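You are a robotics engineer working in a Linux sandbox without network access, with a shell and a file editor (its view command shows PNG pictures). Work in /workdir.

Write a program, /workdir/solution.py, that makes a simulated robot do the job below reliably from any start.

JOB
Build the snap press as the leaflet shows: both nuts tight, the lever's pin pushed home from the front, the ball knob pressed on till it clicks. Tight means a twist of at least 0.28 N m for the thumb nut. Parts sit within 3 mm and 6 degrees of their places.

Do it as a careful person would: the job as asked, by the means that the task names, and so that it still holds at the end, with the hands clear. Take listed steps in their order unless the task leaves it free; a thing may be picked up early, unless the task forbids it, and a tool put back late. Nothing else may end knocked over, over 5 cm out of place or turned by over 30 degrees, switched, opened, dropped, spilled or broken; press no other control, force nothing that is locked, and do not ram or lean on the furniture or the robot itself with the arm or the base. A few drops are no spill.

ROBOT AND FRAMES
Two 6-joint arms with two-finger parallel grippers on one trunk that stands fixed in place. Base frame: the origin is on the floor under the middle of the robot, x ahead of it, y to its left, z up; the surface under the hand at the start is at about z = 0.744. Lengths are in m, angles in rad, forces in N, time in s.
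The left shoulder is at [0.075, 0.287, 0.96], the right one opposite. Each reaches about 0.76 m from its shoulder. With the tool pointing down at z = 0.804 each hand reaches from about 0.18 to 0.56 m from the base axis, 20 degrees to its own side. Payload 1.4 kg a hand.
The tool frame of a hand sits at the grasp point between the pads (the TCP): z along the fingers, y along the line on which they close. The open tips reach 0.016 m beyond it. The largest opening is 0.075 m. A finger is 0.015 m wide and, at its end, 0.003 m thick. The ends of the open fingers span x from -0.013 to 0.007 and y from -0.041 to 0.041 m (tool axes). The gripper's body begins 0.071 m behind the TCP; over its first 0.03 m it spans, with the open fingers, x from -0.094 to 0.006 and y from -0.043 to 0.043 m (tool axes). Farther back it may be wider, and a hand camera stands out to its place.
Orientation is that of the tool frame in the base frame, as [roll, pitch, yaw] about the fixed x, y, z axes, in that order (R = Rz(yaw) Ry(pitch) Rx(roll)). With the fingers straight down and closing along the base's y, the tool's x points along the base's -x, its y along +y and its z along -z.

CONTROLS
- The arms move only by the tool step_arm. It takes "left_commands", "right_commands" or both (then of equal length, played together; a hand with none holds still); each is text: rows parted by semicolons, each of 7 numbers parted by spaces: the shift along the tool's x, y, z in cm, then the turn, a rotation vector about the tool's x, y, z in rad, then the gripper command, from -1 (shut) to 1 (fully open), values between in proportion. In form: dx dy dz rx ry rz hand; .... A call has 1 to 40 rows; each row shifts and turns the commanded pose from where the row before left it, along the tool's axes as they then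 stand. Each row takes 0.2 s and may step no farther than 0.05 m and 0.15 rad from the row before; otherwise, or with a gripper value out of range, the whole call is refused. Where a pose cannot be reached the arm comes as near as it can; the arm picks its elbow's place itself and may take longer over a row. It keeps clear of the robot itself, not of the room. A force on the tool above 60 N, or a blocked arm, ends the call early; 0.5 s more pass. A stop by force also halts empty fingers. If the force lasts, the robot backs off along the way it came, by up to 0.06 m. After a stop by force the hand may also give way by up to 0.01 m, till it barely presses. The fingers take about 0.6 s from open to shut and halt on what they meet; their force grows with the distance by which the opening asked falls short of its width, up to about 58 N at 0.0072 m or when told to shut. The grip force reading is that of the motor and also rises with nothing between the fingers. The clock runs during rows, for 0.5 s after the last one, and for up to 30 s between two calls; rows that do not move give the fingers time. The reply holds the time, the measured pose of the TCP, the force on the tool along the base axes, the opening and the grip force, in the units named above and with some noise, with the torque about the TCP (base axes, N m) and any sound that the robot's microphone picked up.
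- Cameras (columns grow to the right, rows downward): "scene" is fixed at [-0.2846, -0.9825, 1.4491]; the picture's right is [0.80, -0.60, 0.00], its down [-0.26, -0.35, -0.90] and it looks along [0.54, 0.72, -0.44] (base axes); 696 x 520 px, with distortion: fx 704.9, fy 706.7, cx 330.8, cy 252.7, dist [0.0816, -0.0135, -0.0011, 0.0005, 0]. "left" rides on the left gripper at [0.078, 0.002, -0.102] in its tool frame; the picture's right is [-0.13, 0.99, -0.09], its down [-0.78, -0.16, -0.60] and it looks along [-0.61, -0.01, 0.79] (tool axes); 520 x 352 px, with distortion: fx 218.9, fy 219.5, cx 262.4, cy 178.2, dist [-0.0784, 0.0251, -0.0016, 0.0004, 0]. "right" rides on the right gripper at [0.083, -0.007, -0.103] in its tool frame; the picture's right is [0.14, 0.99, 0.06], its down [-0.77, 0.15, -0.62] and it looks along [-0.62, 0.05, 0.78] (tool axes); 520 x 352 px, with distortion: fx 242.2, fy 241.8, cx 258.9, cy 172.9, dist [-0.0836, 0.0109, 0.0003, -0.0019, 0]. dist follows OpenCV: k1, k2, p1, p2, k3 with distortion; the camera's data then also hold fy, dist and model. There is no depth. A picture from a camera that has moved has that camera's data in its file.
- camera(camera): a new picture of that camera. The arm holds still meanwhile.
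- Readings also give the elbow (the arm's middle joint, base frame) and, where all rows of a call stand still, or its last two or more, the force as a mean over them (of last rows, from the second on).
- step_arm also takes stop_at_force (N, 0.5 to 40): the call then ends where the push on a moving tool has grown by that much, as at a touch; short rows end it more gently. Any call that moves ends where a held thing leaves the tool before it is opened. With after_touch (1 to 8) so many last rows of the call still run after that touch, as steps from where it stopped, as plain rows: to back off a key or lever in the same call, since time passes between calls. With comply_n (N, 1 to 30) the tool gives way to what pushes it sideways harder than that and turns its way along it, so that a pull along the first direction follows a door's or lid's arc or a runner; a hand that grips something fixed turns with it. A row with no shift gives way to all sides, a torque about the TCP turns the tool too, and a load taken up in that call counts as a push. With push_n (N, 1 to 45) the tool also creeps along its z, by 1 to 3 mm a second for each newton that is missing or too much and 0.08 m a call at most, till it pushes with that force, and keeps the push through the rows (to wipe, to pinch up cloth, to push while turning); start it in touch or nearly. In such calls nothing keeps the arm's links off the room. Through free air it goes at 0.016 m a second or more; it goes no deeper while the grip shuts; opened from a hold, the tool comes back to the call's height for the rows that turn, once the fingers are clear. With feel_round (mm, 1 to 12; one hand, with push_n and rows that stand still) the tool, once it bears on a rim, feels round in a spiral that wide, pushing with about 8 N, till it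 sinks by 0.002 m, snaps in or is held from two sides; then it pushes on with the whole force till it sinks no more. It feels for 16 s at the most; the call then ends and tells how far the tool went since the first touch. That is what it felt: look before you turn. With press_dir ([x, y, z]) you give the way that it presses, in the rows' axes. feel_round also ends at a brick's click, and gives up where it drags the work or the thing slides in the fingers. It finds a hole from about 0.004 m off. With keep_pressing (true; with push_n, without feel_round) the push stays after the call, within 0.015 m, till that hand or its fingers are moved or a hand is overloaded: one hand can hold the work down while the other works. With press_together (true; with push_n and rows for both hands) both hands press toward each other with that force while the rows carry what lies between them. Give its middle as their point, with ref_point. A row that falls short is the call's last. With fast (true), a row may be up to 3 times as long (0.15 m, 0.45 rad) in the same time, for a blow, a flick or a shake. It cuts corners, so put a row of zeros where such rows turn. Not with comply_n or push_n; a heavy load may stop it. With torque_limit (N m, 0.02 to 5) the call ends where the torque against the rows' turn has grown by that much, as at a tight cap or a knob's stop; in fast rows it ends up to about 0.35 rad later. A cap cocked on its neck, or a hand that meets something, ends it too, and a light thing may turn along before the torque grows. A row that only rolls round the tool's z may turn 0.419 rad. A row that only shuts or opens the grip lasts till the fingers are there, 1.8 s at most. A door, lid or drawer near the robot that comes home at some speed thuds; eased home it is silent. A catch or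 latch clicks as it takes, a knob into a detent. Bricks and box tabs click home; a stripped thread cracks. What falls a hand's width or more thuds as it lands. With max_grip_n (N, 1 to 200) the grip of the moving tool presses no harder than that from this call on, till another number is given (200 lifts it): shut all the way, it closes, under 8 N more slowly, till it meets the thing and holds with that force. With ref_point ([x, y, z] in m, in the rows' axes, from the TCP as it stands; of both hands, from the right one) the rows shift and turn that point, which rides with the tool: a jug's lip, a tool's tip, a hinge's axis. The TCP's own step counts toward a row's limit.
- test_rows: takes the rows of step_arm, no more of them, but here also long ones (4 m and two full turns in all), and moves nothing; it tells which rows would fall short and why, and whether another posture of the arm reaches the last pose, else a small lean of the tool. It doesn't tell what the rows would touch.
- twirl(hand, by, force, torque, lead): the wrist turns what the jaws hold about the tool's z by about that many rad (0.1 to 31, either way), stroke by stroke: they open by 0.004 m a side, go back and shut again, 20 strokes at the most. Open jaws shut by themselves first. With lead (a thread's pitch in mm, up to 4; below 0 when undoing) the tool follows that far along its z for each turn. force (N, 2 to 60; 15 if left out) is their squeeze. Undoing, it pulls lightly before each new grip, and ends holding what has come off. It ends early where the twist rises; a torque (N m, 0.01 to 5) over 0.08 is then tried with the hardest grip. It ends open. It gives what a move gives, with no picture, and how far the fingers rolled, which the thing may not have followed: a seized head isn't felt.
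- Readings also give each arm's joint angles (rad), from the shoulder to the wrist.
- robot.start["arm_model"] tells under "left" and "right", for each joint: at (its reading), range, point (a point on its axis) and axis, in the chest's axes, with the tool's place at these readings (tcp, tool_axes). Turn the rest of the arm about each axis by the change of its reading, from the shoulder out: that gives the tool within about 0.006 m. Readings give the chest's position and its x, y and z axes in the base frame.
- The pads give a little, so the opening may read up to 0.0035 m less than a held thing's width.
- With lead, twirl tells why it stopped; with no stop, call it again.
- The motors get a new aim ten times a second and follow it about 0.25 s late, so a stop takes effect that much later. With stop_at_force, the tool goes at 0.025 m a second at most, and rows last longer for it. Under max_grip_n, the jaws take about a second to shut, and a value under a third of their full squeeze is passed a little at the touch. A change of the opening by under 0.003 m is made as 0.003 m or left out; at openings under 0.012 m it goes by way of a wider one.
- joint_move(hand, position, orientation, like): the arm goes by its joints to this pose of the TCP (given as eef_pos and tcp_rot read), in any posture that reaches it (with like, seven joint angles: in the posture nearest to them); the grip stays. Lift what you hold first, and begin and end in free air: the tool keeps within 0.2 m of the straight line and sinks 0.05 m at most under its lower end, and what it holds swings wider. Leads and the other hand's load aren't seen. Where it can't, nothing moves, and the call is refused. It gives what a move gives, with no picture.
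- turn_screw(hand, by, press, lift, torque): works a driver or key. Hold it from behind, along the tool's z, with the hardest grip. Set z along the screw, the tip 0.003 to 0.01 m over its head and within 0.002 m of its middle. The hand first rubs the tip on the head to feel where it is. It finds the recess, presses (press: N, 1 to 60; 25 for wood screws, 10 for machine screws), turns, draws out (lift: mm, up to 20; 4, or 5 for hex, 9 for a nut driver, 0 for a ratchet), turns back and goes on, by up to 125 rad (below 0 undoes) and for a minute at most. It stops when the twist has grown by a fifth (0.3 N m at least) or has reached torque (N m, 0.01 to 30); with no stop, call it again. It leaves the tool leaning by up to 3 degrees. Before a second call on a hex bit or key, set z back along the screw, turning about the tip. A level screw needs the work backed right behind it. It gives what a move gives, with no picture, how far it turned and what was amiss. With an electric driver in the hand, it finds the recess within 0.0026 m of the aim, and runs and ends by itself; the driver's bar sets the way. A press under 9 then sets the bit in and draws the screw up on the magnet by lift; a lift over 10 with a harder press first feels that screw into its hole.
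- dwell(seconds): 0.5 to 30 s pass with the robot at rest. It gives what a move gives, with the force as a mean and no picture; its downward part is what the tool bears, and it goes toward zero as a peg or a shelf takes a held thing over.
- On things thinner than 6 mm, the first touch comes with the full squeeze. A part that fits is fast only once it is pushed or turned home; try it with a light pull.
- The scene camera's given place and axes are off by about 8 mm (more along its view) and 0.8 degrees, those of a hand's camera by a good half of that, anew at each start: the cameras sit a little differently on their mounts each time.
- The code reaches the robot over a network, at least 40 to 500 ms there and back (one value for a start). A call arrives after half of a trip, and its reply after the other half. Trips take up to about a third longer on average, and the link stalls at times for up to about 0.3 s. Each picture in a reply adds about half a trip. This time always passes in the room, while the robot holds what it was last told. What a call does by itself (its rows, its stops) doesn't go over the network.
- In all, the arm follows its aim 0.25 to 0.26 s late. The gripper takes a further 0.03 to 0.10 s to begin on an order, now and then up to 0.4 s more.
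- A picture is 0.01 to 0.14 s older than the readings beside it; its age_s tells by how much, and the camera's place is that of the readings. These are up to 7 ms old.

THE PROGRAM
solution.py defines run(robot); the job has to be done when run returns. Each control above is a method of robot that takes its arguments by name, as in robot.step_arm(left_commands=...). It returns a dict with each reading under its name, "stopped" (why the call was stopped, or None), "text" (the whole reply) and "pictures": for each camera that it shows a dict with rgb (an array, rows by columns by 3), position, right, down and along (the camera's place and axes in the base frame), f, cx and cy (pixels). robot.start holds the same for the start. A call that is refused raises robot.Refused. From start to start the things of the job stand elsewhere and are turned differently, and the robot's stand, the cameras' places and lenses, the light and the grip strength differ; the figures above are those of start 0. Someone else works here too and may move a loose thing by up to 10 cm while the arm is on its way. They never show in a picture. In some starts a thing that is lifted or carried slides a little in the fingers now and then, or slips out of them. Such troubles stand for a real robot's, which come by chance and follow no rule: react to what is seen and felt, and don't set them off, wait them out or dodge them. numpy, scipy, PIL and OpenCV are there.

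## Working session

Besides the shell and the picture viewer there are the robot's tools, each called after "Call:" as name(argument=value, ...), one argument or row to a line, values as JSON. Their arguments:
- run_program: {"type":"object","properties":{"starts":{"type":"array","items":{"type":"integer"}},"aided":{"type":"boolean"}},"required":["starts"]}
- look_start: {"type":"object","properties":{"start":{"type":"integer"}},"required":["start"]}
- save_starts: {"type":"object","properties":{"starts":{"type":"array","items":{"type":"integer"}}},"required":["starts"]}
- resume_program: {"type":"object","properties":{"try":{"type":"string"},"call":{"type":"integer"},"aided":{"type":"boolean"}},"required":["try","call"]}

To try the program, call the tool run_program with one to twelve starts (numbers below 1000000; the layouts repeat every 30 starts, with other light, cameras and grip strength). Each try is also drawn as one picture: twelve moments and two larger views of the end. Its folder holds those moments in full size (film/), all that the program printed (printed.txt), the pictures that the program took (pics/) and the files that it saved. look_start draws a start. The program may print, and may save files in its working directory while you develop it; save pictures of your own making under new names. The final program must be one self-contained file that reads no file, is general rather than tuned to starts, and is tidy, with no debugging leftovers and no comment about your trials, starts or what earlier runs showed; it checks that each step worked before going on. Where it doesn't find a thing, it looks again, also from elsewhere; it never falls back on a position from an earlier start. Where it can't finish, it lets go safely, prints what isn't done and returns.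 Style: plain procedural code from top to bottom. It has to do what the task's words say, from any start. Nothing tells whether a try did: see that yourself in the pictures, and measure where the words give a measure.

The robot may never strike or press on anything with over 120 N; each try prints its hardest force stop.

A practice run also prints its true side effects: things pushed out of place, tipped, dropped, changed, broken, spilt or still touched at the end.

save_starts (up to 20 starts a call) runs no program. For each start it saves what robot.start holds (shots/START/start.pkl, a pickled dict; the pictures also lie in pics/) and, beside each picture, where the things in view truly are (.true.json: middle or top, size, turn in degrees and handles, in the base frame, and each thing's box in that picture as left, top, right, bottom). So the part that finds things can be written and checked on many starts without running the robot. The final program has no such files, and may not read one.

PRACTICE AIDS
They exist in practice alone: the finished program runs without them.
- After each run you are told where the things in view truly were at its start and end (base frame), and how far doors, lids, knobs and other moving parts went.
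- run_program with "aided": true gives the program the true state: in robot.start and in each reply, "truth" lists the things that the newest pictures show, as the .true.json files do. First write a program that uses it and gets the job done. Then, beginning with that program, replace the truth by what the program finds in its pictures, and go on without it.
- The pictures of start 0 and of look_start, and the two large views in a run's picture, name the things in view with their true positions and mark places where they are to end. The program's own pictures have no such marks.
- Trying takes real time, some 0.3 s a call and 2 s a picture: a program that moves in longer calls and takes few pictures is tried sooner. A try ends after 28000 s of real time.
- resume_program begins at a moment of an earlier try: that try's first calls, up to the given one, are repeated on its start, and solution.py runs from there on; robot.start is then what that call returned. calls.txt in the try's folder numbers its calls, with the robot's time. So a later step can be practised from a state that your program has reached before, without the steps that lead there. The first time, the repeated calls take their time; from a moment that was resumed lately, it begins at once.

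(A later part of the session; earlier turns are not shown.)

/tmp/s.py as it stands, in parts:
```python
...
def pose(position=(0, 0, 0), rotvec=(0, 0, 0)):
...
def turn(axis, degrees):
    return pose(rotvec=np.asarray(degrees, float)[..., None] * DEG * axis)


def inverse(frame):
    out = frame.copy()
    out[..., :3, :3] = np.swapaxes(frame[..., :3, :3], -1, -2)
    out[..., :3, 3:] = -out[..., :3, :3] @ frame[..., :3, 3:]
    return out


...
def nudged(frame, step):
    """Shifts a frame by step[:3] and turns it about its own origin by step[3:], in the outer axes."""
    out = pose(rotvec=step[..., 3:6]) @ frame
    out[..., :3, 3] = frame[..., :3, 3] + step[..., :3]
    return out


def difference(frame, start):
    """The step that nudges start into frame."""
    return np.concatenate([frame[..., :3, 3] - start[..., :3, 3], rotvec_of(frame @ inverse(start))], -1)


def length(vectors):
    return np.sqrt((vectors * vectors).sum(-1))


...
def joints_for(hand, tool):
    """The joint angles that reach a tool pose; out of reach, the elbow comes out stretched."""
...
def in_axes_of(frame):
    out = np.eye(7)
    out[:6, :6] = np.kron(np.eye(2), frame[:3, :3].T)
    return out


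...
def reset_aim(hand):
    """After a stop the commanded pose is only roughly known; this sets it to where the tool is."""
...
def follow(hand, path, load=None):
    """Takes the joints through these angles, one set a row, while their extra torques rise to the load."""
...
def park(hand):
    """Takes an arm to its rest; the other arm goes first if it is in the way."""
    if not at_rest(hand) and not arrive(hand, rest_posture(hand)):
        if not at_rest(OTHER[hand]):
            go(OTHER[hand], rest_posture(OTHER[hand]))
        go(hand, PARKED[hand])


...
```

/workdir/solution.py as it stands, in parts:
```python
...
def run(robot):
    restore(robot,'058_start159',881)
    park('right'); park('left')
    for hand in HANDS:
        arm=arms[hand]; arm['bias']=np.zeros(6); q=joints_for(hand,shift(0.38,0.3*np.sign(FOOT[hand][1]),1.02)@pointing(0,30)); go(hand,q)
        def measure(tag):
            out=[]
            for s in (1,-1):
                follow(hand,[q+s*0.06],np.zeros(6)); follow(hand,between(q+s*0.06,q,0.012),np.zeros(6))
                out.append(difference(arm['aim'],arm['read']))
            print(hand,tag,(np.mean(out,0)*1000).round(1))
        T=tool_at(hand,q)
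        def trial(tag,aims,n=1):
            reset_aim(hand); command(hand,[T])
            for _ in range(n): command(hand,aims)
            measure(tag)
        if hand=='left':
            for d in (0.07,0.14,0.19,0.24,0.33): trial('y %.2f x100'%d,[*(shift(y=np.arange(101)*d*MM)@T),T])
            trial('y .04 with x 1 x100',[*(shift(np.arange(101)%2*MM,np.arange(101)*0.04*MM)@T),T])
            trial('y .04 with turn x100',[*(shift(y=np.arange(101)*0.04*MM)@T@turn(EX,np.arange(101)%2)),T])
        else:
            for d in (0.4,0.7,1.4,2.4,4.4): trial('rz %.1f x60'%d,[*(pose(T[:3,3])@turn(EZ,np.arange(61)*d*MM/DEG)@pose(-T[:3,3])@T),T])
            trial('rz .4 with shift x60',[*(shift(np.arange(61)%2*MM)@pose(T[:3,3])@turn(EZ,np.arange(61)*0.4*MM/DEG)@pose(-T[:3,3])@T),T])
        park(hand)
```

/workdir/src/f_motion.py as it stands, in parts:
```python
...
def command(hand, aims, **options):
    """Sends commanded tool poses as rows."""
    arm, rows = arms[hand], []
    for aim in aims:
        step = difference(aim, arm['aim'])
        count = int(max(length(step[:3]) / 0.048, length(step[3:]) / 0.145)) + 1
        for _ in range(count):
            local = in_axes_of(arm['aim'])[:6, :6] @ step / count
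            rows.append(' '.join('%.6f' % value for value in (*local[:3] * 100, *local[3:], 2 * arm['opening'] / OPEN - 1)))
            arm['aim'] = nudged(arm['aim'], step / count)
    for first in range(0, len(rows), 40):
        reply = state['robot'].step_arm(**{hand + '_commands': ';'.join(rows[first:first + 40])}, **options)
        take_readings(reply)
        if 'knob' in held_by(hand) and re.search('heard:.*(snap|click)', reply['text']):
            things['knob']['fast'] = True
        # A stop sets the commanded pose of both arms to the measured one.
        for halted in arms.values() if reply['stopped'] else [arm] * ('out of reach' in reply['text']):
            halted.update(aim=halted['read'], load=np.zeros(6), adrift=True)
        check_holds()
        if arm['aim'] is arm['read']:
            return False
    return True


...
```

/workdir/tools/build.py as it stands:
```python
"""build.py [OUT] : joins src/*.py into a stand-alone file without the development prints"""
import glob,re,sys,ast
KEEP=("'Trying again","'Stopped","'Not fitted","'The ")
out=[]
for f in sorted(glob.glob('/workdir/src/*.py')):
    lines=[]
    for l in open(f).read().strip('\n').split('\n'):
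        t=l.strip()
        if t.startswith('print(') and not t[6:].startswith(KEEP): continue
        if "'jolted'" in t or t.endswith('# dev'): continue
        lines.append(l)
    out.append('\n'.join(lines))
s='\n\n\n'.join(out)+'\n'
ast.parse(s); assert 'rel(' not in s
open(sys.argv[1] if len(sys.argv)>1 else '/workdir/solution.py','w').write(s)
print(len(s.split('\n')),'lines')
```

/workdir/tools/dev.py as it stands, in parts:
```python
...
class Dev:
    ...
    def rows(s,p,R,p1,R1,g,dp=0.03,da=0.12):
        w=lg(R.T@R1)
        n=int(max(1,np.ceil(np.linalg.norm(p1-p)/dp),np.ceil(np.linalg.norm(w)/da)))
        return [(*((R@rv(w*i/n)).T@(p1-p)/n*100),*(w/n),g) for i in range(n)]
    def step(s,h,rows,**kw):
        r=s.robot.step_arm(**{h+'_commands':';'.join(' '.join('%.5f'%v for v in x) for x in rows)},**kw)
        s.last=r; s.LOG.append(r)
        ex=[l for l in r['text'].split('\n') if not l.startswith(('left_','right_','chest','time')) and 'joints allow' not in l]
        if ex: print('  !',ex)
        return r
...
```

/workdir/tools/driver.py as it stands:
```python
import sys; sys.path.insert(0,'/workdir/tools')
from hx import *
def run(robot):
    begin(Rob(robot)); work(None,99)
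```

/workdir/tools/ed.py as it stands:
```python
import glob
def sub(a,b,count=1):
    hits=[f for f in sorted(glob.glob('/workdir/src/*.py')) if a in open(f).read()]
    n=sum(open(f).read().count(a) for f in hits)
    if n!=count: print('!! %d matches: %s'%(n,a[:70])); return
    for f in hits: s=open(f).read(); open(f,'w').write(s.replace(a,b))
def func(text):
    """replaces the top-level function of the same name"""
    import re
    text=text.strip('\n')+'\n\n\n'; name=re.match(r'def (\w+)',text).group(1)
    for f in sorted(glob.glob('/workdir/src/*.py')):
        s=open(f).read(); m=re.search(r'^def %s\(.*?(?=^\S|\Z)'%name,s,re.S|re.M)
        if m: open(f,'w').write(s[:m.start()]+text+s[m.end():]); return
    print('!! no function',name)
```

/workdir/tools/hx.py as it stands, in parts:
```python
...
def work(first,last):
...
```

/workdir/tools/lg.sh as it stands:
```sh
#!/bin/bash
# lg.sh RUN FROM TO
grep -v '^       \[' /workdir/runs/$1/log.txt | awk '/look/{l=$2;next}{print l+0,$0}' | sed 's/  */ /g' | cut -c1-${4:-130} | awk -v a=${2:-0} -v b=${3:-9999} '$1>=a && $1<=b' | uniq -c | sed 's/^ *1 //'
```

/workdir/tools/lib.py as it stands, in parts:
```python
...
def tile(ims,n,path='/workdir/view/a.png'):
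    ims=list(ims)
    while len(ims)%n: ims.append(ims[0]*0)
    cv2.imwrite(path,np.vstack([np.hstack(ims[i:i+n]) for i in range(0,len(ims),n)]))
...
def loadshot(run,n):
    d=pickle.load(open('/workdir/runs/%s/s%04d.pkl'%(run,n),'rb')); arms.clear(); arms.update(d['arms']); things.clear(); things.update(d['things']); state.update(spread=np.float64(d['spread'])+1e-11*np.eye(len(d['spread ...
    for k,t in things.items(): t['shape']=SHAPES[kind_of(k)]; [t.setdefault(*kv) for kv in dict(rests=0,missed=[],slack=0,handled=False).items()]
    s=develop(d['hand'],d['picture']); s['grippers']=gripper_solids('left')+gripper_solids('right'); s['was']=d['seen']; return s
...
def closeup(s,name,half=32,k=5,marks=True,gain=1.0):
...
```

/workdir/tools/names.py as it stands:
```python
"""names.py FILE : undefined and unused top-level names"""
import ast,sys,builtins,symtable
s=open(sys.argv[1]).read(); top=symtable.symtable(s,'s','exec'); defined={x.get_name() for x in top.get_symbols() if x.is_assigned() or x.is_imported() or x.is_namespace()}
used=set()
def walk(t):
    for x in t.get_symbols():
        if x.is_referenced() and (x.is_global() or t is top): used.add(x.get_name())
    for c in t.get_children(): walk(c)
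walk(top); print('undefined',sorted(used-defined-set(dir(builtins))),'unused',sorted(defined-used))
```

Call:
resume_program(
  try="058_start159",
  call=881,
)

```text
start 159: the program ran to its end; ended at 2018 s after 116 calls; force stops 0; side effects: none; picture: runs/064_start159/film.png
truly, at the start (base frame, m): die table middle [0.673, 0.374, 0.75], turned -125.0 degrees; edge fence middle [0.615, -0.344, 0.756], turned 72.0 degrees; lower die middle [0.527, -0.193, 0.777], turned -48.0 degrees; return spring middle [0.456, -0.166, 0.791], turned -102.0 degrees; return spring middle [0.433, -0.274, 0.791], turned -102.0 degrees; guide bar middle [0.368, 0.259, 0.766], turned -52.0 degrees; ram middle [0.526, -0.307, 0.796], turned -179.0 degrees; press head middle [0.595, 0.442, 0.758], turned 46.0 degrees; press lever middle [0.451, 0.306, 0.769], turned -179.0 degrees; pivot pin middle [0.527, -0.25, 0.772], turned -34.0 degrees; thumb nut middle [0.444, -0.22, 0.773], turned -29.0 degrees; thumb nut middle [0.421, -0.328, 0.773], turned 87.0 degrees; ball knob middle [0.342, -0.138, 0.758], turned -55.0 degrees; tension disc middle [0.409, -0.459, 0.77], turned -74.0 degrees; cone spring middle [0.426, -0.514, 0.776], turned -74.0 degrees; peg board middle [0.447, -0.478, 0.758], turned -74.0 degrees
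truly, at the end (base frame, m): die table middle [0.483, 0.02, 0.767], turned 90.0 degrees; lower die middle [0.484, 0.02, 0.773], turned -56.0 degrees; return spring middle [0.483, -0.049, 0.785], turned 60.0 degrees; return spring middle [0.485, 0.09, 0.785], turned -62.0 degrees; guide bar middle [0.483, 0.02, 0.816], turned -90.0 degrees; ram middle [0.483, 0.02, 0.84], turned -147.0 degrees; press head middle [0.484, 0.021, 0.874], turned -91.0 degrees; press lever middle [0.482, 0.071, 0.89], turned 91.0 degrees; pivot pin middle [0.478, -0.003, 0.893], turned 90.0 degrees; thumb nut middle [0.484, 0.089, 0.866], turned -24.0 degrees; thumb nut middle [0.483, -0.049, 0.866], turned 136.0 degrees; ball knob middle [0.342, -0.138, 0.758], turned -55.0 degrees; tension disc middle [0.409, -0.459, 0.77], turned -74.0 degrees; parts board middle [0.456, 0.295, 0.751], turned -74.0 degrees; felt washer middle [0.469, -0.441, 0.77], turned -74.0 degrees; peg board middle [0.439, -0.247, 0.757], turned -102.0 degrees
```

```bash
cd /workdir; cat runs/064_start159/log.txt | cut -c1-200
```

```text
restored; differs [np.float64(0.2), np.float64(0.1)]
left y 0.07 x100 [ 0.9 -2.3  1.4  0.2 -6.6  0.4]
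left y 0.14 x100 [-0.2  3.9 -0.4 -1.2 -1.6 -0.4]
left y 0.19 x100 [ 0.6 -1.1  1.7  0.2 -4.1  1.4]
left y 0.24 x100 [-0.2  4.7  0.5  2.  -3.1  1.4]
left y 0.33 x100 [ 0.1  2.8  0.4  1.  -1.1 -0.7]
left y .04 with x 1 x100 [ 0.9  3.9  1.5 -1.2 -6.6 -2.5]
left y .04 with turn x100 [ 0.6  4.2  1.1 -2.  -2.6 -0.3]
right rz 0.4 x60 [-0.5 -0.   0.8  1.6 -0.4  2.1]
right rz 0.7 x60 [ 0.7 -0.3  0.6 -0.7 -1.9  2.9]
right rz 1.4 x60 [ 1.4 -0.1  1.3 -1.  -1.9 -0.4]
right rz 2.4 x60 [0.7 0.  0.2 0.7 4.1 0.6]
right rz 4.4 x60 [ 0.1  0.2  0.7 -3.6 -2.4 -2. ]
right rz .4 with shift x60 [-0.2  0.7  0.6  1.2 -0.9  0.8]
```

```bash
cd /workdir/tools; python - <<'E'
from ed import *
sub("""        count = int(max(length(step[:3]) / 0.048, length(step[3:]) / 0.145)) + 1
        for _ in range(count):
            local = in_axes_of(arm['aim'])[:6, :6] @ step / count
            rows.append(' '.join('%.6f' % value for value in (*local[:3] * 100, *local[3:], 2 * arm['opening'] / OPEN - 1)))
            arm['aim'] = nudged(arm['aim'], step / count)
""","""        for remaining in range(int(max(length(step[:3]) / 0.048, length(step[3:]) / 0.145)) + 1, 0, -1):
            row = np.round(difference(inverse(arm['aim']) @ aim, pose()) / remaining, 4)
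            rows.append(' '.join('%.4f' % value for value in (*row[:3] * 100, *row[3:], 2 * arm['opening'] / OPEN - 1)))
            arm['aim'] = arm['aim'] @ pose(row[:3], row[3:])
""")
sub('''"""Sends commanded tool poses as rows."""''','''"""Sends commanded tool poses as rows, rounded to the 0.1 mm in which the robot takes them."""''')
E
cd ..; python - <<'E'
s=open('solution.py').read()
a=s.index("        if hand=='left':"); 
s=s[:a]+'''        stroke=joints_for(hand,pose(T[:3,3])@turn(EZ,np.arange(-45,46,7.5))@pose(-T[:3,3])@T)
        reset_aim(hand)
        for _ in range(12): follow(hand,stroke,np.zeros(6)); follow(hand,stroke[::-1],np.zeros(6))
        measure('strokes')
        park(hand)
    work(11,99)
'''
open('solution.py','w').write(s)
E
```

```text
(no output)
```

Call:
resume_program(
  try="058_start159",
  call=881,
)

```text
start 159: the program ran to its end; ended at 1928 s after 110 calls; force stops 0; side effects: none; picture: runs/065_start159/film.png
truly, at the start (base frame, m): die table middle [0.673, 0.374, 0.75], turned -125.0 degrees; edge fence middle [0.615, -0.344, 0.756], turned 72.0 degrees; lower die middle [0.527, -0.193, 0.777], turned -48.0 degrees; return spring middle [0.456, -0.166, 0.791], turned -102.0 degrees; return spring middle [0.433, -0.274, 0.791], turned -102.0 degrees; guide bar middle [0.368, 0.259, 0.766], turned -52.0 degrees; ram middle [0.526, -0.307, 0.796], turned -179.0 degrees; press head middle [0.595, 0.442, 0.758], turned 46.0 degrees; press lever middle [0.451, 0.306, 0.769], turned -179.0 degrees; pivot pin middle [0.527, -0.25, 0.772], turned -34.0 degrees; thumb nut middle [0.444, -0.22, 0.773], turned -29.0 degrees; thumb nut middle [0.421, -0.328, 0.773], turned 87.0 degrees; ball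 knob middle [0.342, -0.138, 0.758], turned -55.0 degrees; tension disc middle [0.409, -0.459, 0.77], turned -74.0 degrees; cone spring middle [0.426, -0.514, 0.776], turned -74.0 degrees; peg board middle [0.447, -0.478, 0.758], turned -74.0 degrees
truly, at the end (base frame, m): die table middle [0.483, 0.02, 0.767], turned 90.0 degrees; edge fence middle [0.523, 0.02, 0.774], turned -90.0 degrees; lower die middle [0.484, 0.02, 0.773], turned -56.0 degrees; return spring middle [0.483, -0.049, 0.785], turned 60.0 degrees; return spring middle [0.485, 0.09, 0.785], turned -62.0 degrees; guide bar middle [0.483, 0.02, 0.816], turned -90.0 degrees; ram middle [0.483, 0.02, 0.84], turned -147.0 degrees; press head middle [0.484, 0.021, 0.874], turned -91.0 degrees; press lever middle [0.485, 0.071, 0.89], turned 88.0 degrees; pivot pin middle [0.477, -0.003, 0.893], turned 88.0 degrees; thumb nut middle [0.484, 0.089, 0.866], turned -24.0 degrees; thumb nut middle [0.483, -0.049, 0.866], turned 136.0 degrees; ball knob middle [0.486, 0.148, 0.887], turned -11.0 degrees; tension disc middle [0.409, -0.459, 0.77], turned -74.0 degrees; parts board middle [0.456, 0.295, 0.751], turned -74.0 degrees; felt washer middle [0.469, -0.441, 0.77], turned -74.0 degrees
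BUILT
97
```

```bash
cd /workdir; cat runs/065_start159/log.txt | grep -v look | sed 's/  */ /g' | cut -c1-130 | head -50
```

```text
restored; differs [np.float64(0.2), np.float64(0.1)]
left strokes [ 0.3 0. 0.9 1. 0.1 -4.2]
right strokes [ 1.3 0.8 2. 2. -7.9 -1.9]
CHECKPOINT 944 11 knob t=1848
pick knob left 0.8 skew 0
grip knob left w 32.6 31.7 s 0.981 [-1.5 0.4 0.6]
carry knob 0.3 0.01
 [ 0. 0. 27.6] None [-0.4 2.9 28.6] [ 0.4 -0.2 0.3] [ 2. 0.2 -0.7]
 [ 0. 0. 27.6] None [-0.3 1.3 28.3] [ 0.2 -0.2 0.3] [ 0. 0.7 -1.3]
 [-0.3 1.3 27.6] [0. 0. 0.] [-1.9 2.3 26.5] [ 4.5 -1.4 0.2] [-0.2 0.7 -0.6]
 [-0.8 -2.9 25.6] None [ 0.9 -4.8 25. ] [ 4.8 -1.3 -0.4] [ 0.8 0.3 -0.6]
 [-0.8 -2.9 23.6] None [-0.5 -3. 23.2] [ 4.7 -1.4 -0.2] [-0.2 -0.8 0.1]
 [-0.8 -2.9 18.6] [ 0. 0. -2.5] [-1.5 -2.5 18.8] [ 4.5 -1.3 -0. ] [0.6 3.3 0.5]
 [-0.1 -2. 18.6] [ 0.116 0.435 -2.5 ] [-0.7 -1.9 19.4] [ 4.8 -1.4 -0.1] [-0.8 2.7 0.6]
 [ 0.2 -1.1 18.6] [ 0.233 0.869 -2.5 ] [-2.3 1.1 14.4] [ 4.7 -0.7 0.4] [ 0. -0.3 0.5]
 [ 0. 0. 12.4] [ 0.094 -0.045 -4. ] [-3.7 -2.7 5.3] [0. 0.6 1.4] [-1.7 -0.8 0.2]
entered knob 1
 [0. 0. 3.3] [ 0.146 0.106 -4. ] [-1.5 -3.4 0.3] [0.2 0.4 1.2] [-0.2 1.9 -1.2]
 [ 0. 0. -1.7] [ 0.059 0.136 -4. ] [-0.3 -1.5 -0.1] [-0. -0.3 -0.1] [ 0.4 6.3 -0.2]
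 [ 0. 0. -2.1] [ 0.021 0.105 -7. ] [ 0.3 -1.5 -0.4] [ 0.1 -0.1 0.1] [-0.6 8.8 -0.2]
 [ 0. 0. -2.4] [ -0.033 0.154 -10. ] [ 1.7 -0.8 -0.7] [-0.1 -0.3 -0.6] [-0.5 11.6 1.4]
 [ 0. 0. -2.7] [ -0.216 0.108 -13. ] [ 2.1 -0.6 -1.1] [-0.2 -0.2 -0.5] [-1.3 15.3 0.2]
 [ 0. 0. -3.1] [ -0.337 0.101 -16. ] [ 2. -1.3 -1.3] [-0.2 -0.2 -0.5] [ 0.7 16.7 -0.2]
 [ 0. 0. -3.3] [ -0.384 0.239 -19. ] [ 2.7 -1. -2.1] [-0.3 -0.2 -0.5] [ 0.3 18.5 0.1]
 [ 0. 0. -4.1] [ -0.593 0.209 -22. ] [ 2.2 -1.4 -2.7] [-0.3 -0.2 -0.5] [ 1.7 21.2 -0.2]
 [ 0. 0. -4.7] [ -0.562 0.344 -25. ] [ 3. -1.8 -3.2] [-0.4 -0.5 -0.4] [ 0.9 24.6 0.7]
 [981] heard: snap
 [ 0. 0. -5.2] [ -0.834 0.49 -28. ] [ 4.2 -2.4 -4.7] [-0.6 -0.5 -0.6] [ 0.3 27.2 1.2]
 [ 0. -0. -4.7] [0. 0. 0.] [ 4.6 -2.7 -2. ] [-0.2 -0.8 -0.6] [1.6 2.4 1.4]
 swing 0.8
confirm knob [0.77 0.82] [-0.2 -0. 0.6 -0.6 -0.6 -0. ]
DONE knob [-0.2 -0. 0.6 -0.6 -0.6 -0. ]
BUILT
CHECKPOINT 991 end t=1928
```

```bash
cd /workdir; awk '/CHECKPOINT.*nut 2/{f=1} /tighten nut 2/{f=0} f' runs/058_start161/log.txt | grep -v '^       \[' | sed 's/  */ /g' | cut -c1-110 | head -60; echo; bash tools/lg.sh 058_start151 950 1075 200; bash tools/lg.sh 058_start151 165 260
```

```text
CHECKPOINT 506 9 nut 2 t=824
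pick nut 2 right 0.2 skew 0
 look 509 r ba73 pe67 ra72 nu58 pi59
 look 511 r pe65 ra72 nu53 pi62
 look 515 r pe61 ra71 nu45 pi66
grip nut 2 right w 27.3 26.4 s 0.976 [ 0.1 -0.2 -0.2]
 look 519 r 
carry nut 2 0.1 0.01
 look 522 r ba62 he47 sp67 gu65 di60 fe75
 look 523 l ba58 he61 sp77 ra69 gu74
 look 527 r ba62 he54 sp74 gu64 di63 fe73
 look 528 l ba54 he62 sp79 ra74 gu74
 look 547 r ba60! he45 gu70 di62 fe80
 look 548 l ba51 he61 sp77 ra63 gu75
slid? nut 2 [0.27 0.26] [0.46 0.58]
Trying again: the nut 2 has turned in the fingers
carry nut 2 0.1 0.01
 look 553 r he50 nu67 gu66 di73 fe68
 look 554 l ba63 he68 sp67 nu84 lo60 ra52 gu57 fe71
 look 560 r he56 sp73 gu65 di69 fe67
 look 561 l ba61 he69 sp69 nu84 lo60 ra54 gu57 fe72
 look 571 r he58 sp74 nu57 gu70 di60 fe68
 look 572 l ba62 he68 sp71 nu84 lo60 ra54 gu53 fe71
 look 594 r he52 sp68 gu59 di58 fe66
 look 595 l ba63 he67 sp72 nu87 lo60 ra56 gu55 fe72
slid? nut 2 [0.35 0.35] [0.46 0.6 ]
Trying again: the nut 2 has turned in the fingers
carry nut 2 0.3 0.01
 look 599 r ba62 he52 sp74 gu73 di60 fe79
 look 600 l ba56 he65 sp67 gu60
 look 604 r ba64 he56 sp74 gu69 di59 fe74
 look 605 l ba51 he66 sp70 gu59
 look 613 r ba65 he49 sp75 gu77 di60 fe80
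 look 614 l ba55 he65 sp68 gu59
 look 630 r ba65 he59 sp71 gu73 di63 fe75
 look 631 l ba54 he67 sp75 gu60
slid? nut 2 [0.32 0.37] [0.46 0.58]
Trying again: the nut 2 has turned in the fingers
aside nut 2 2.2
 look 634 r 
 look 640 r pe69 ra75 pi69
confirm nut 2 [0.59] [ -47.8 -382.7 -114.9 0.1 -0.1 -120.2]
pick nut 2 right 0.2 skew 0
 look 642 r pe58 ra72 nu66 pi62
 look 644 r pe65 ra76 nu61 pi68
 look 648 r pe65 ra73 nu54
grip nut 2 right w 27.3 26.4 s 0.976 [ 0.5 -0.6 0.3]
 look 652 r 
carry nut 2 0.1 0.01
 look 656 r he61 ra43 gu60 di73
 look 657 l ba50 gu66
 look 661 r he49 ra41 gu69 di62
 look 662 l ba45 gu69
 look 673 r he57 ra55 gu49 di83
 look 674 l ba45 gu69
slid? nut 2 [0.29 0.32] [0.46 0.57]
Trying again: the nut 2 has turned in the fingers
carry nut 2 0.2 0.01
 look 678 r he41 ra34 gu59
 look 679 l ba52 he48 sp66 ra74 gu61

954 grip pin right w 17.4 16.2 s 0.995 [0.2 0.2 0.5]
958 carry pin 0.5 0.02
958 [959] stopped in row 7 (right hand): the held thing left the tool; the commanded pose is now the measured one heard: thud | stopped in row 7 (right hand): the held thing left the tool; the command
958 Trying again: the pin slipped out
965 find_near pin [0.08 0.11 0.12 0.12 0.12 0.12 0.06] [ 0.575 -0.113 0.78 ] [-0.158 0.963 0.22 ]
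965 confirm pin [0.66 0.4 ] [-103.8 -243.8 -65.9 -69.7 -73.8 -79.6]
967 confirm pin [0.43] [-105.4 -242.3 -66.7 -70.2 -73.2 -80.2]
969 find_near pin [0. 0. 0. 0. 0.17 0.12 0.06] [ 0.403 -0.118 0.766] [ 0.187 0.816 -0.548]
969 confirm pin [0.19 0.37] [-121.1 -227. 104.8 -10.5 -51.3 -60.7]
971 find_near pin [0.12 0. 0. 0. 0. 0.11 0.06] [ 0.396 -0.119 0.759] [0. 0.909 0.416]
971 confirm pin [0.29 0.33] [-128.2 -227.6 112.1 70.7 92.5 -32.8]
981 find_near pin [0. 0. 0. 0. 0. 0.03 0.07] [ 0.574 -0.106 0.772] [0. 0. 1.]
981 confirm pin [0.5 0.47 0.47 0.6 0.65 0.59 0.61 0.4 0.83] [-114. -234.9 -66.6 3.3 90.2 3. ]
983 confirm pin [0.37] [-114. -234.9 -66.6 3.3 90.2 3. ]
989 find_near pin [0.06 0. 0.05 0.06 0.05 0.02 0.05] [0.297 0.105 0.756] [ 0. 0.975 -0.22 ]
993 entered lever 1
998 place [ 0.2 0.4 -0. -0.2 1. 1.3]
1003 find_near pin [0.06 0.08 0.11 0.11 0.11 0.11 0.06] [ 0.413 -0.128 0.771] [-0.073 0.831 0.552]
1003 confirm pin [0.46] [-109.8 -234.7 97.4 72.9 103.3 -7. ]
1005 confirm pin [0.3] [-109.8 -234.7 97.4 72.9 103.3 -7. ]
1007 find_near pin [0. 0. 0. 0. 0. 0.1 0.05] [ 0.574 -0.112 0.778] [0.033 0.961 0.274]
1007 confirm pin [0.57 0.57 0.51] [-107.6 -239.8 -65.6 -75.9 -57.9 -77.4]
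1009 confirm pin [0.58] [-107.8 -240.6 -65.4 -76.2 -57.5 -77.3]
1009 pick pin right 6.0 skew 0
1017 grip pin right w 17.4 16.8 s 0.994 [ 1.4 -0.7 0.9]
1021 carry pin 0.5 0.02
1030 shaft 0 1.18 0.28 -11
1035 entered pin 1
1035 [1061] stopped in row 3 (right hand): the arm was blocked (hand on something outside); the commanded pose is now the measured one stopped in row 3 (right hand): the arm was blocked (hand on somet
1035 guided [1.3 2. ]
1069 pressed [-1.3 1.3 -0.2 -0.3 0. 0.6]
165 confirm lower die [0.7 0.77] [ 0. 0.4 0.3 0.3 0.4 -0. ]
165 DONE lower die [ 0. 0.4 0.3 0.3 0.4 -0. ]
165 CHECKPOINT 165 2 fence t=278
170 find_near fence [0.37 0.37 0.33 0.35 0.35 0.34] [ 0.761 -0.098 0.733] [0.011 0.001 1. ]
170 confirm fence [0.73 0.73] [ 201.4 -267.9 -20.7 -0. -0.5 -64.7]
172 confirm fence [0.75] [ 202.1 -266.5 -19.5 0.1 -0.4 -64.7]
172 draw fence -0.8 [-3. 48. 62.] [-69. -30. 0.]
190 find_near fence [0.34 0.37 0.33 0.32 0.33 0.15] [ 0.76 -0.097 0.735] [-0.037 0.004 0.999]
190 confirm fence [0.73 0.74] [ 201.1 -266.7 -19. 0.8 0.5 -64.5]
192 confirm fence [0.74] [ 202. -265.7 -19.7 0.6 0.3 -64.2]
192 draw fence -0.2 [-17. 55. 56.] [-30. -23. 0.]
209 find_near fence [0.32 0.32 0.3 0.3 0.3 0.3 ] [ 0.733 -0.112 0.734] [0.039 0.011 0.999]
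209 confirm fence [0.71 0.77] [ 171.5 -278.5 -19.2 0.6 -0.3 115.9]
211 confirm fence [0.7] [ 172. -279. -18.7 0.5 -0.4 115.8]
211 pick fence right 8.8 skew 24
223 grip fence right w 15.9 15.4 s 0.996 [ 0.8 -0.4 1.2]
228 carry fence inf 0.02
228 aside fence 1000
228 meeting fence right 5.4 3.3 16.9 0.46
238 grip fence left w 15.9 15.7 s 0.996 [-0.5 -0.2 -0.2]
244 carry fence inf 0.02
244 aside fence 3.0
253 confirm fence [0.88] [-154.2 -82.8 -16.8 0. 0.7 -29.7]
253 pick fence left 0.8 skew 0
```

```bash
cd /workdir; awk '/look 523 /{f=1} /look 599 /{f=0} f' runs/058_start161/log.txt | sed 's/  */ /g' | cut -c1-120 | head -64; cd tools; python - <<'E'
from lib import *
ims=[]
for n in (527,528,547,548,594,595,630,631):
    s=loadshot('058_start161',n); ims.append(closeup(s,'nut 2',half=45,k=4,marks=True,gain=1.3))
tile(ims,4)
E
```

```text
 look 523 l ba58 he61 sp77 ra69 gu74
 [ 0. 0. 18.1] None [ 0.2 0.1 18.5] [-0.1 -0.2 0.1] [-0.6 0.8 0.9]
 [ 0.2 0.1 18.1] [0. 0. 0.] [-0.4 -1.1 16.2] [ 4.5 -0. -0.3] [ 2. 1.1 -0.4]
 [-0. -3. 16.1] None [-1.8 -4.2 15. ] [4.5 0.2 0.1] [-1.3 -0.9 -1.5]
 look 527 r ba62 he54 sp74 gu64 di63 fe73
 look 528 l ba54 he62 sp79 ra74 gu74
 [-0. -3. 14.1] None [ 2.1 -2.8 15.4] [ 5. -0.4 0. ] [-2.5 -1.2 -1.3]
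 [-0. -3. 14.1] None [ 0.2 -3. 14.2] [ 5. -0. -0.] [ 0.9 0.5 -0.2]
 [-0. -3. 9.1] [ 0. 0. -2.5] [-1.1 -4.1 9.9] [ 4.8 0.2 -0.1] [-1.8 -0.7 6. ]
 [ 0.6 -2. 9.1] [ 0. 0.45 -2.5 ] [-1. -3.2 10.5] [ 4.8 0.4 -0.4] [-2.4 -2.3 2. ]
 [ 1.1 -1. 9.1] [ 0. 0.9 -2.5] [-0.4 1.9 11.1] [ 6. 0.6 -0.2] [-1. -1.4 2. ]
 [ 1.3 -0. 9.1] [ 0. 1.35 -2.5 ] [-0.5 2.2 11.3] [ 6. 0.6 -0.2] [-0.1 -2.5 6.3]
 [1.5 1. 9.1] [ 0. 1.8 -2.5] [-0.4 2.1 11.4] [ 5.8 0.7 -0.2] [ 0. -2.4 2.6]
 [1.7 2. 9.1] [ 0. 2.25 -2.5 ] [-0.5 2.6 11.4] [ 5.8 0.7 -0.2] [ 2.3 -3.3 6.9]
 [2. 3. 9.1] [ 0. 2.7 -2.5] [-0.5 2.6 11.3] [ 5.7 0.8 -0.4] [-1.5 -5.1 1.9]
 [2.2 4. 9.1] [ 0. 3.15 -2.5 ] [-0.6 2.3 11.4] [ 5.5 1.1 -0.5] [-2.1 -5.3 1.5]
 [2.5 5. 9.1] [ 0. 3.6 -2.5] [-0.6 2.3 11.4] [ 5.1 1.4 -0.5] [-2.5 -6.3 3.2]
 [0. 0. 7.1] [-0. -0. -2.5] [-0.8 5.2 11.9] [1.5 0.1 0.2] [ 0. -0.7 2.5]
 [0. 0. 7.1] [-0. -0. -2.5] [-2.3 4. 11.7] [ 1.2 0.7 -14.5] [0. 0.3 3.3]
 [0. 0. 7.1] [-0. -0. -2.5] [-0.5 4.2 11.3] [ 1.1 0.8 -29.6] [1.7 1.2 3.5]
 [-0.5 4.2 15.3] [0. 0. 3.5] [ 2.8 8.2 20.8] [ 1. -0.5 -30. ] [-0.1 -0.1 -1.2]
 [ 1. 1. 18.1] [0. 0. 0.] [ 1.3 2.6 18.9] [-0. -0. -0.] [-1.9 -0.8 -0.4]
 [ 1.3 2.6 18.1] [0. 0. 0.] [ 2.8 4.5 19.1] [-4.4 -0.2 -0.1] [-1.5 -1.3 -1. ]
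 [ 0. 3. 16.1] None [-0.5 3. 15.5] [-4.9 0.3 0. ] [ 1.5 0.6 -0.9]
 look 547 r ba60! he45 gu70 di62 fe80
 look 548 l ba51 he61 sp77 ra63 gu75
slid? nut 2 [0.27 0.26] [0.46 0.58]
Trying again: the nut 2 has turned in the fingers
carry nut 2 0.1 0.01
 look 553 r he50 nu67 gu66 di73 fe68
 look 554 l ba63 he68 sp67 nu84 lo60 ra52 gu57 fe71
 [ 0. 0. 18.1] None [-1. -3.1 17.4] [-0.6 0.2 -0.2] [-0.5 0.3 -0.9]
 [ 0. 0. 18.1] None [ 2.3 0.8 19.4] [ 0. -0.4 -0.2] [-1.2 -0.4 -0.7]
 [ 0. 0. 18.1] None [-0.3 0.7 19.6] [ 0.1 0.2 -0.1] [-0.2 1.2 0.2]
 [-0.3 0.7 18.1] [0. 0. 0.] [-1.5 1.5 17.1] [4.6 0.3 0.2] [1. 0.4 0.3]
 [-0. -3. 16.1] None [-0.1 -3.1 15.3] [4.7 0.3 0.2] [ 1.5 0.2 -0.3]
 look 560 r he56 sp73 gu65 di69 fe67
 look 561 l ba61 he69 sp69 nu84 lo60 ra54 gu57 fe72
 [-0. -3. 14.1] None [-0.8 -3.9 13.1] [4.6 0.2 0. ] [ 2.5 0.9 -0.6]
 [-0. -3. 14.1] None [ 0.1 -3. 13.3] [4.8 0.1 0. ] [ 0.1 0.5 -0.8]
 [-0. -3. 9.1] [ 0. 0. -2.5] [-2.5 -3.6 10.1] [4.8 0.5 0. ] [ 1.3 -0.7 5.7]
 [ 1.3 -2. 9.1] [ 0. 0.45 -2.5 ] [-2.1 -3.3 10.9] [ 4.9 0.6 -0.1] [-2.3 -1.1 2.5]
 [ 2.3 -1. 9.1] [ 0. 0.9 -2.5] [-1.8 -3.4 10.8] [ 4.8 1. -0.3] [-2.8 -2.3 3.1]
 [ 3.2 -0. 9.1] [ 0. 1.35 -2.5 ] [-2. -3.1 10.8] [ 4.8 1. -0.7] [-3. -1.9 2.7]
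 [4.3 1. 9.1] [ 0. 1.8 -2.5] [ 1.2 7.9 12.3] [6. 0.2 0.8] [-1.6 -2.1 3.4]
 [ 1.2 7.9 18.1] [0. 0. 0.] [ 0.7 10.2 19.4] [-4. 0.1 0.1] [-2.5 -0.4 -0.6]
 [ 0. 3. 16.1] None [-0.5 5.1 16.2] [-4.7 0.4 0. ] [ 1.1 0. -0.3]
 look 571 r he58 sp74 nu57 gu70 di60 fe68
 look 572 l ba62 he68 sp71 nu84 lo60 ra54 gu53 fe71
 [ 0. 3. 14.1] None [ 0.2 3.5 16.5] [-4.7 -0.3 -0.3] [-1.4 -0.1 0.5]
 [ 0. 3. 14.1] None [ 0.4 3.1 16. ] [-4.9 -0.3 -0.2] [-1.8 -0.1 -0.9]
 [ 0. 3. 14.1] None [ 0.8 3.6 15.2] [-4.8 -0.2 0.1] [-0.9 -0.5 -0.4]
 [ 0. 3. 14.1] None [-0.7 2.9 13.8] [-5. 0.1 0.1] [ 0.9 -0.3 0.5]
 [ 0. 3. 14.1] None [-0.2 3.3 13.5] [-4.9 0.1 -0.2] [-1.5 -0.8 0.1]
 [0. 3. 9.1] [-0. -0. -2.5] [-0.1 3. 10.6] [-5.1 0.2 0. ] [ 0.7 -0.1 6.8]
 [0.1 2. 9.1] [-0. -0.45 -2.5 ] [ 0.1 3.3 11.5] [-4.8 -0.1 -0. ] [1.1 2. 4.1]
 [0. 1. 9.1] [-0. -0.9 -2.5] [ 0. 3.1 11.6] [-4.8 -0.2 0. ] [0. 0.7 6.2]
 [-0. 0. 9.1] [-0. -1.35 -2.5 ] [ 0.6 4. 11.9] [-4.2 -0.2 0.4] [-0.4 1.6 4. ]
 [-0.3 -1. 9.1] [-0. -1.8 -2.5] [-0. 3.1 11.9] [-4.3 -0.3 0.3] [1.5 2.1 4.2]
 [-0.3 -2. 9.1] [-0. -2.25 -2.5 ] [ 0.3 3.1 11.5] [-4.1 -0.3 0.5] [-1.7 2.2 4.9]
 [-0.4 -3. 9.1] [-0. -2.7 -2.5] [-0.1 -1.4 11. ] [-4.8 -0.5 0.2] [0.1 4.5 1.5]
 [-0.4 -4. 9.1] [-0. -3.15 -2.5 ] [ 0.2 -1.3 11. ] [-4.8 -0.6 0.2] [-0.2 4. 2.6]
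 [-0.5 -5. 9.1] [-0. -3.6 -2.5] [-0.4 -1.6 11.2] [-4.8 -0.4 0.3] [-0.2 4.8 4.2]
 [0. 0. 7.1] [-0. -0. -2.5] [-0.3 -1.3 11.6] [-0.2 -0.1 -0.3] [1. 1.1 3.5]
```

View /workdir/view/a.png

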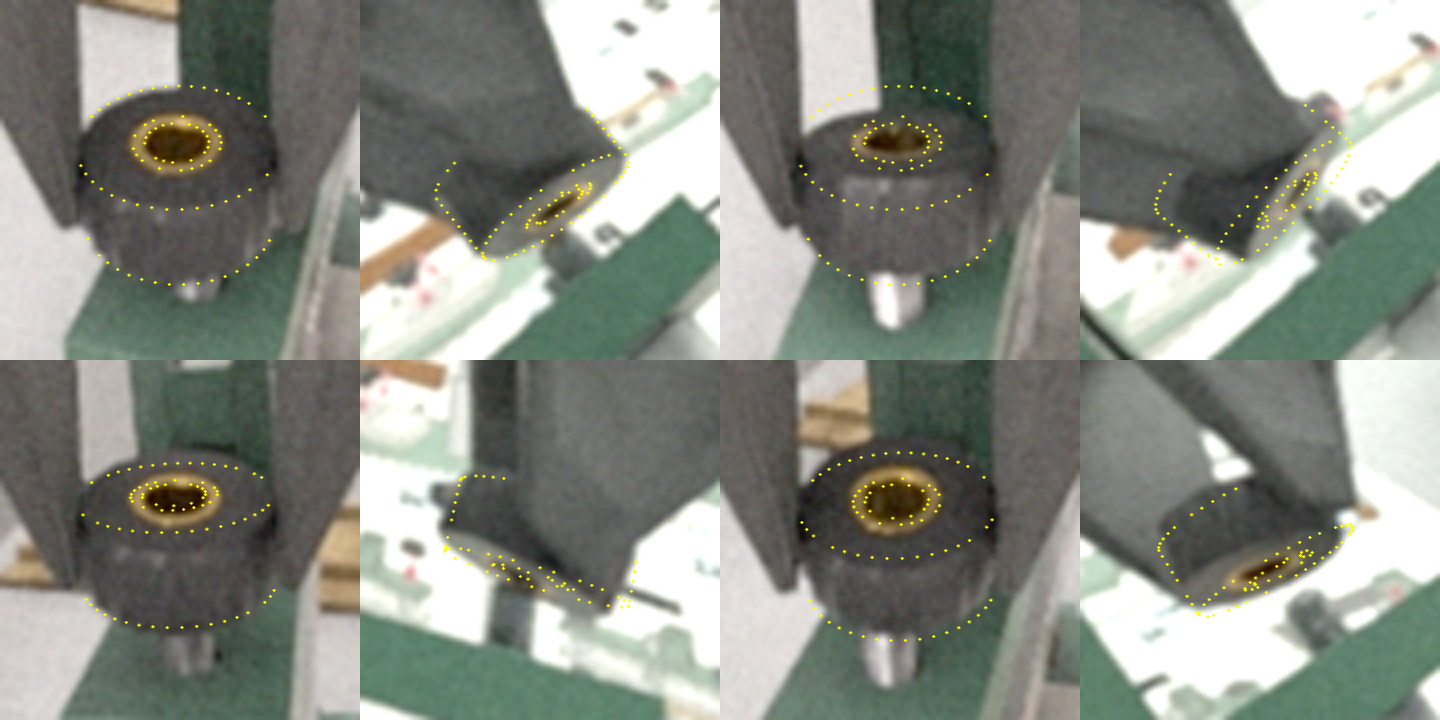

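```bash
cd /workdir; cat runs/05[5-8]_start*/log.txt | grep "^entered" | sed 's/entered //' | sort | uniq -c | awk '{n=$1; $1=""; printf "%s x%d;",$0,n}'; echo; cat runs/05[5-8]_start*/log.txt | grep "^Trying again" | sort | uniq -c | sort -rn | sed 's/Trying again: //; s/  */ /g'; bash tools/lg.sh 058_start161 674 740 | head
```

```text
 die table 1 x46; fence 1 x44; fence 2 x2; guide bar 1 x46; head 1 x87; head 2 x3; head 3 x2; knob 1 x37; knob 2 x5; knob 3 x1; lever 1 x53; lower die 1 x44; lower die 2 x2; nut 1 1 x31; nut 1 2 x8; nut 1 3 x2; nut 1 4 x4; nut 1 5 x1; nut 2 1 x39; nut 2 2 x5; nut 2 3 x1; pin 1 x40; pin 2 x1; pin 3 x2; pin 5 x1; ram 1 x46; spring 1 1 x46; spring 2 1 x54;
 17 the lever does not come to hand
 14 the left arm finds no free way
 13 the knob is not to be seen
 9 the die table is not to be seen
 8 the die table is not where it was
 8 no grasp reaches the spring 2
 7 the die table slipped out
 5 the nut 2 has turned in the fingers
 4 the nut 2 is not where it was
 3 the spring 2 slipped out
 3 the pin slipped out
 3 the pin is not where it was
 3 the nut 1 has turned in the fingers
 3 the lever slipped out
 3 the knob does not go in
 3 the head slipped out
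 2 the spring 2 has turned in the fingers
 2 the knob has turned in the fingers
 2 the head is not where it was
 2 the fence is not where it was
 1 the spring 2 is not where it was
 1 the spring 2 does not go home
 1 the spring 1 slipped out
 1 the spring 1 is not where it was
 1 the right arm finds no free way
 1 the pin is not to be seen
 1 the pin has turned in the fingers
 1 the nut 1 does not go in
 1 the lower die is not where it was
 1 the lever lies the other way round
 1 the lever is not where it was
 1 the knob slipped out
 1 the knob is not where it was
 1 the guide bar slipped out
 1 the guide bar is not where it was
 1 the guide bar does not go in
 1 the fingers missed the spring 2
 1 the fingers missed the nut 2
 1 the fence slipped out
 1 the die table has turned in the fingers
674 slid? nut 2 [0.29 0.32] [0.46 0.57]
674 Trying again: the nut 2 has turned in the fingers
674 carry nut 2 0.2 0.01
684 entered nut 2 1
703 confirm nut 2 [0.64 0.44] [-0.2 0. 8.9 1.1 -0.1 -0. ]
703 tighten nut 2 right 14 52 8.9
706 stroke 8.5 mm 0.00 Nm 0.0266 15.5 [3.4 1.3 0.8]
706 stroke 8.2 mm 0.00 Nm 0.0262 9.7 [-1.4 -1.6 -0.3]
706 stroke 7.9 mm 0.07 Nm 0.0264 12.5 [ 1.1 0.3 -1.7]
706 stroke 7.5 mm 0.02 Nm 0.0266 17.3 [-0.4 -0.7 -0.4]
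```

```bash
cd /workdir; cp tools/driver.py solution.py; python tools/build.py /tmp/s.py; python tools/names.py /tmp/s.py; rm -rf /tmp/src_066; cp -r src /tmp/src_066
```

```text
2379 lines
undefined [] unused ['run', 'set_in']
```

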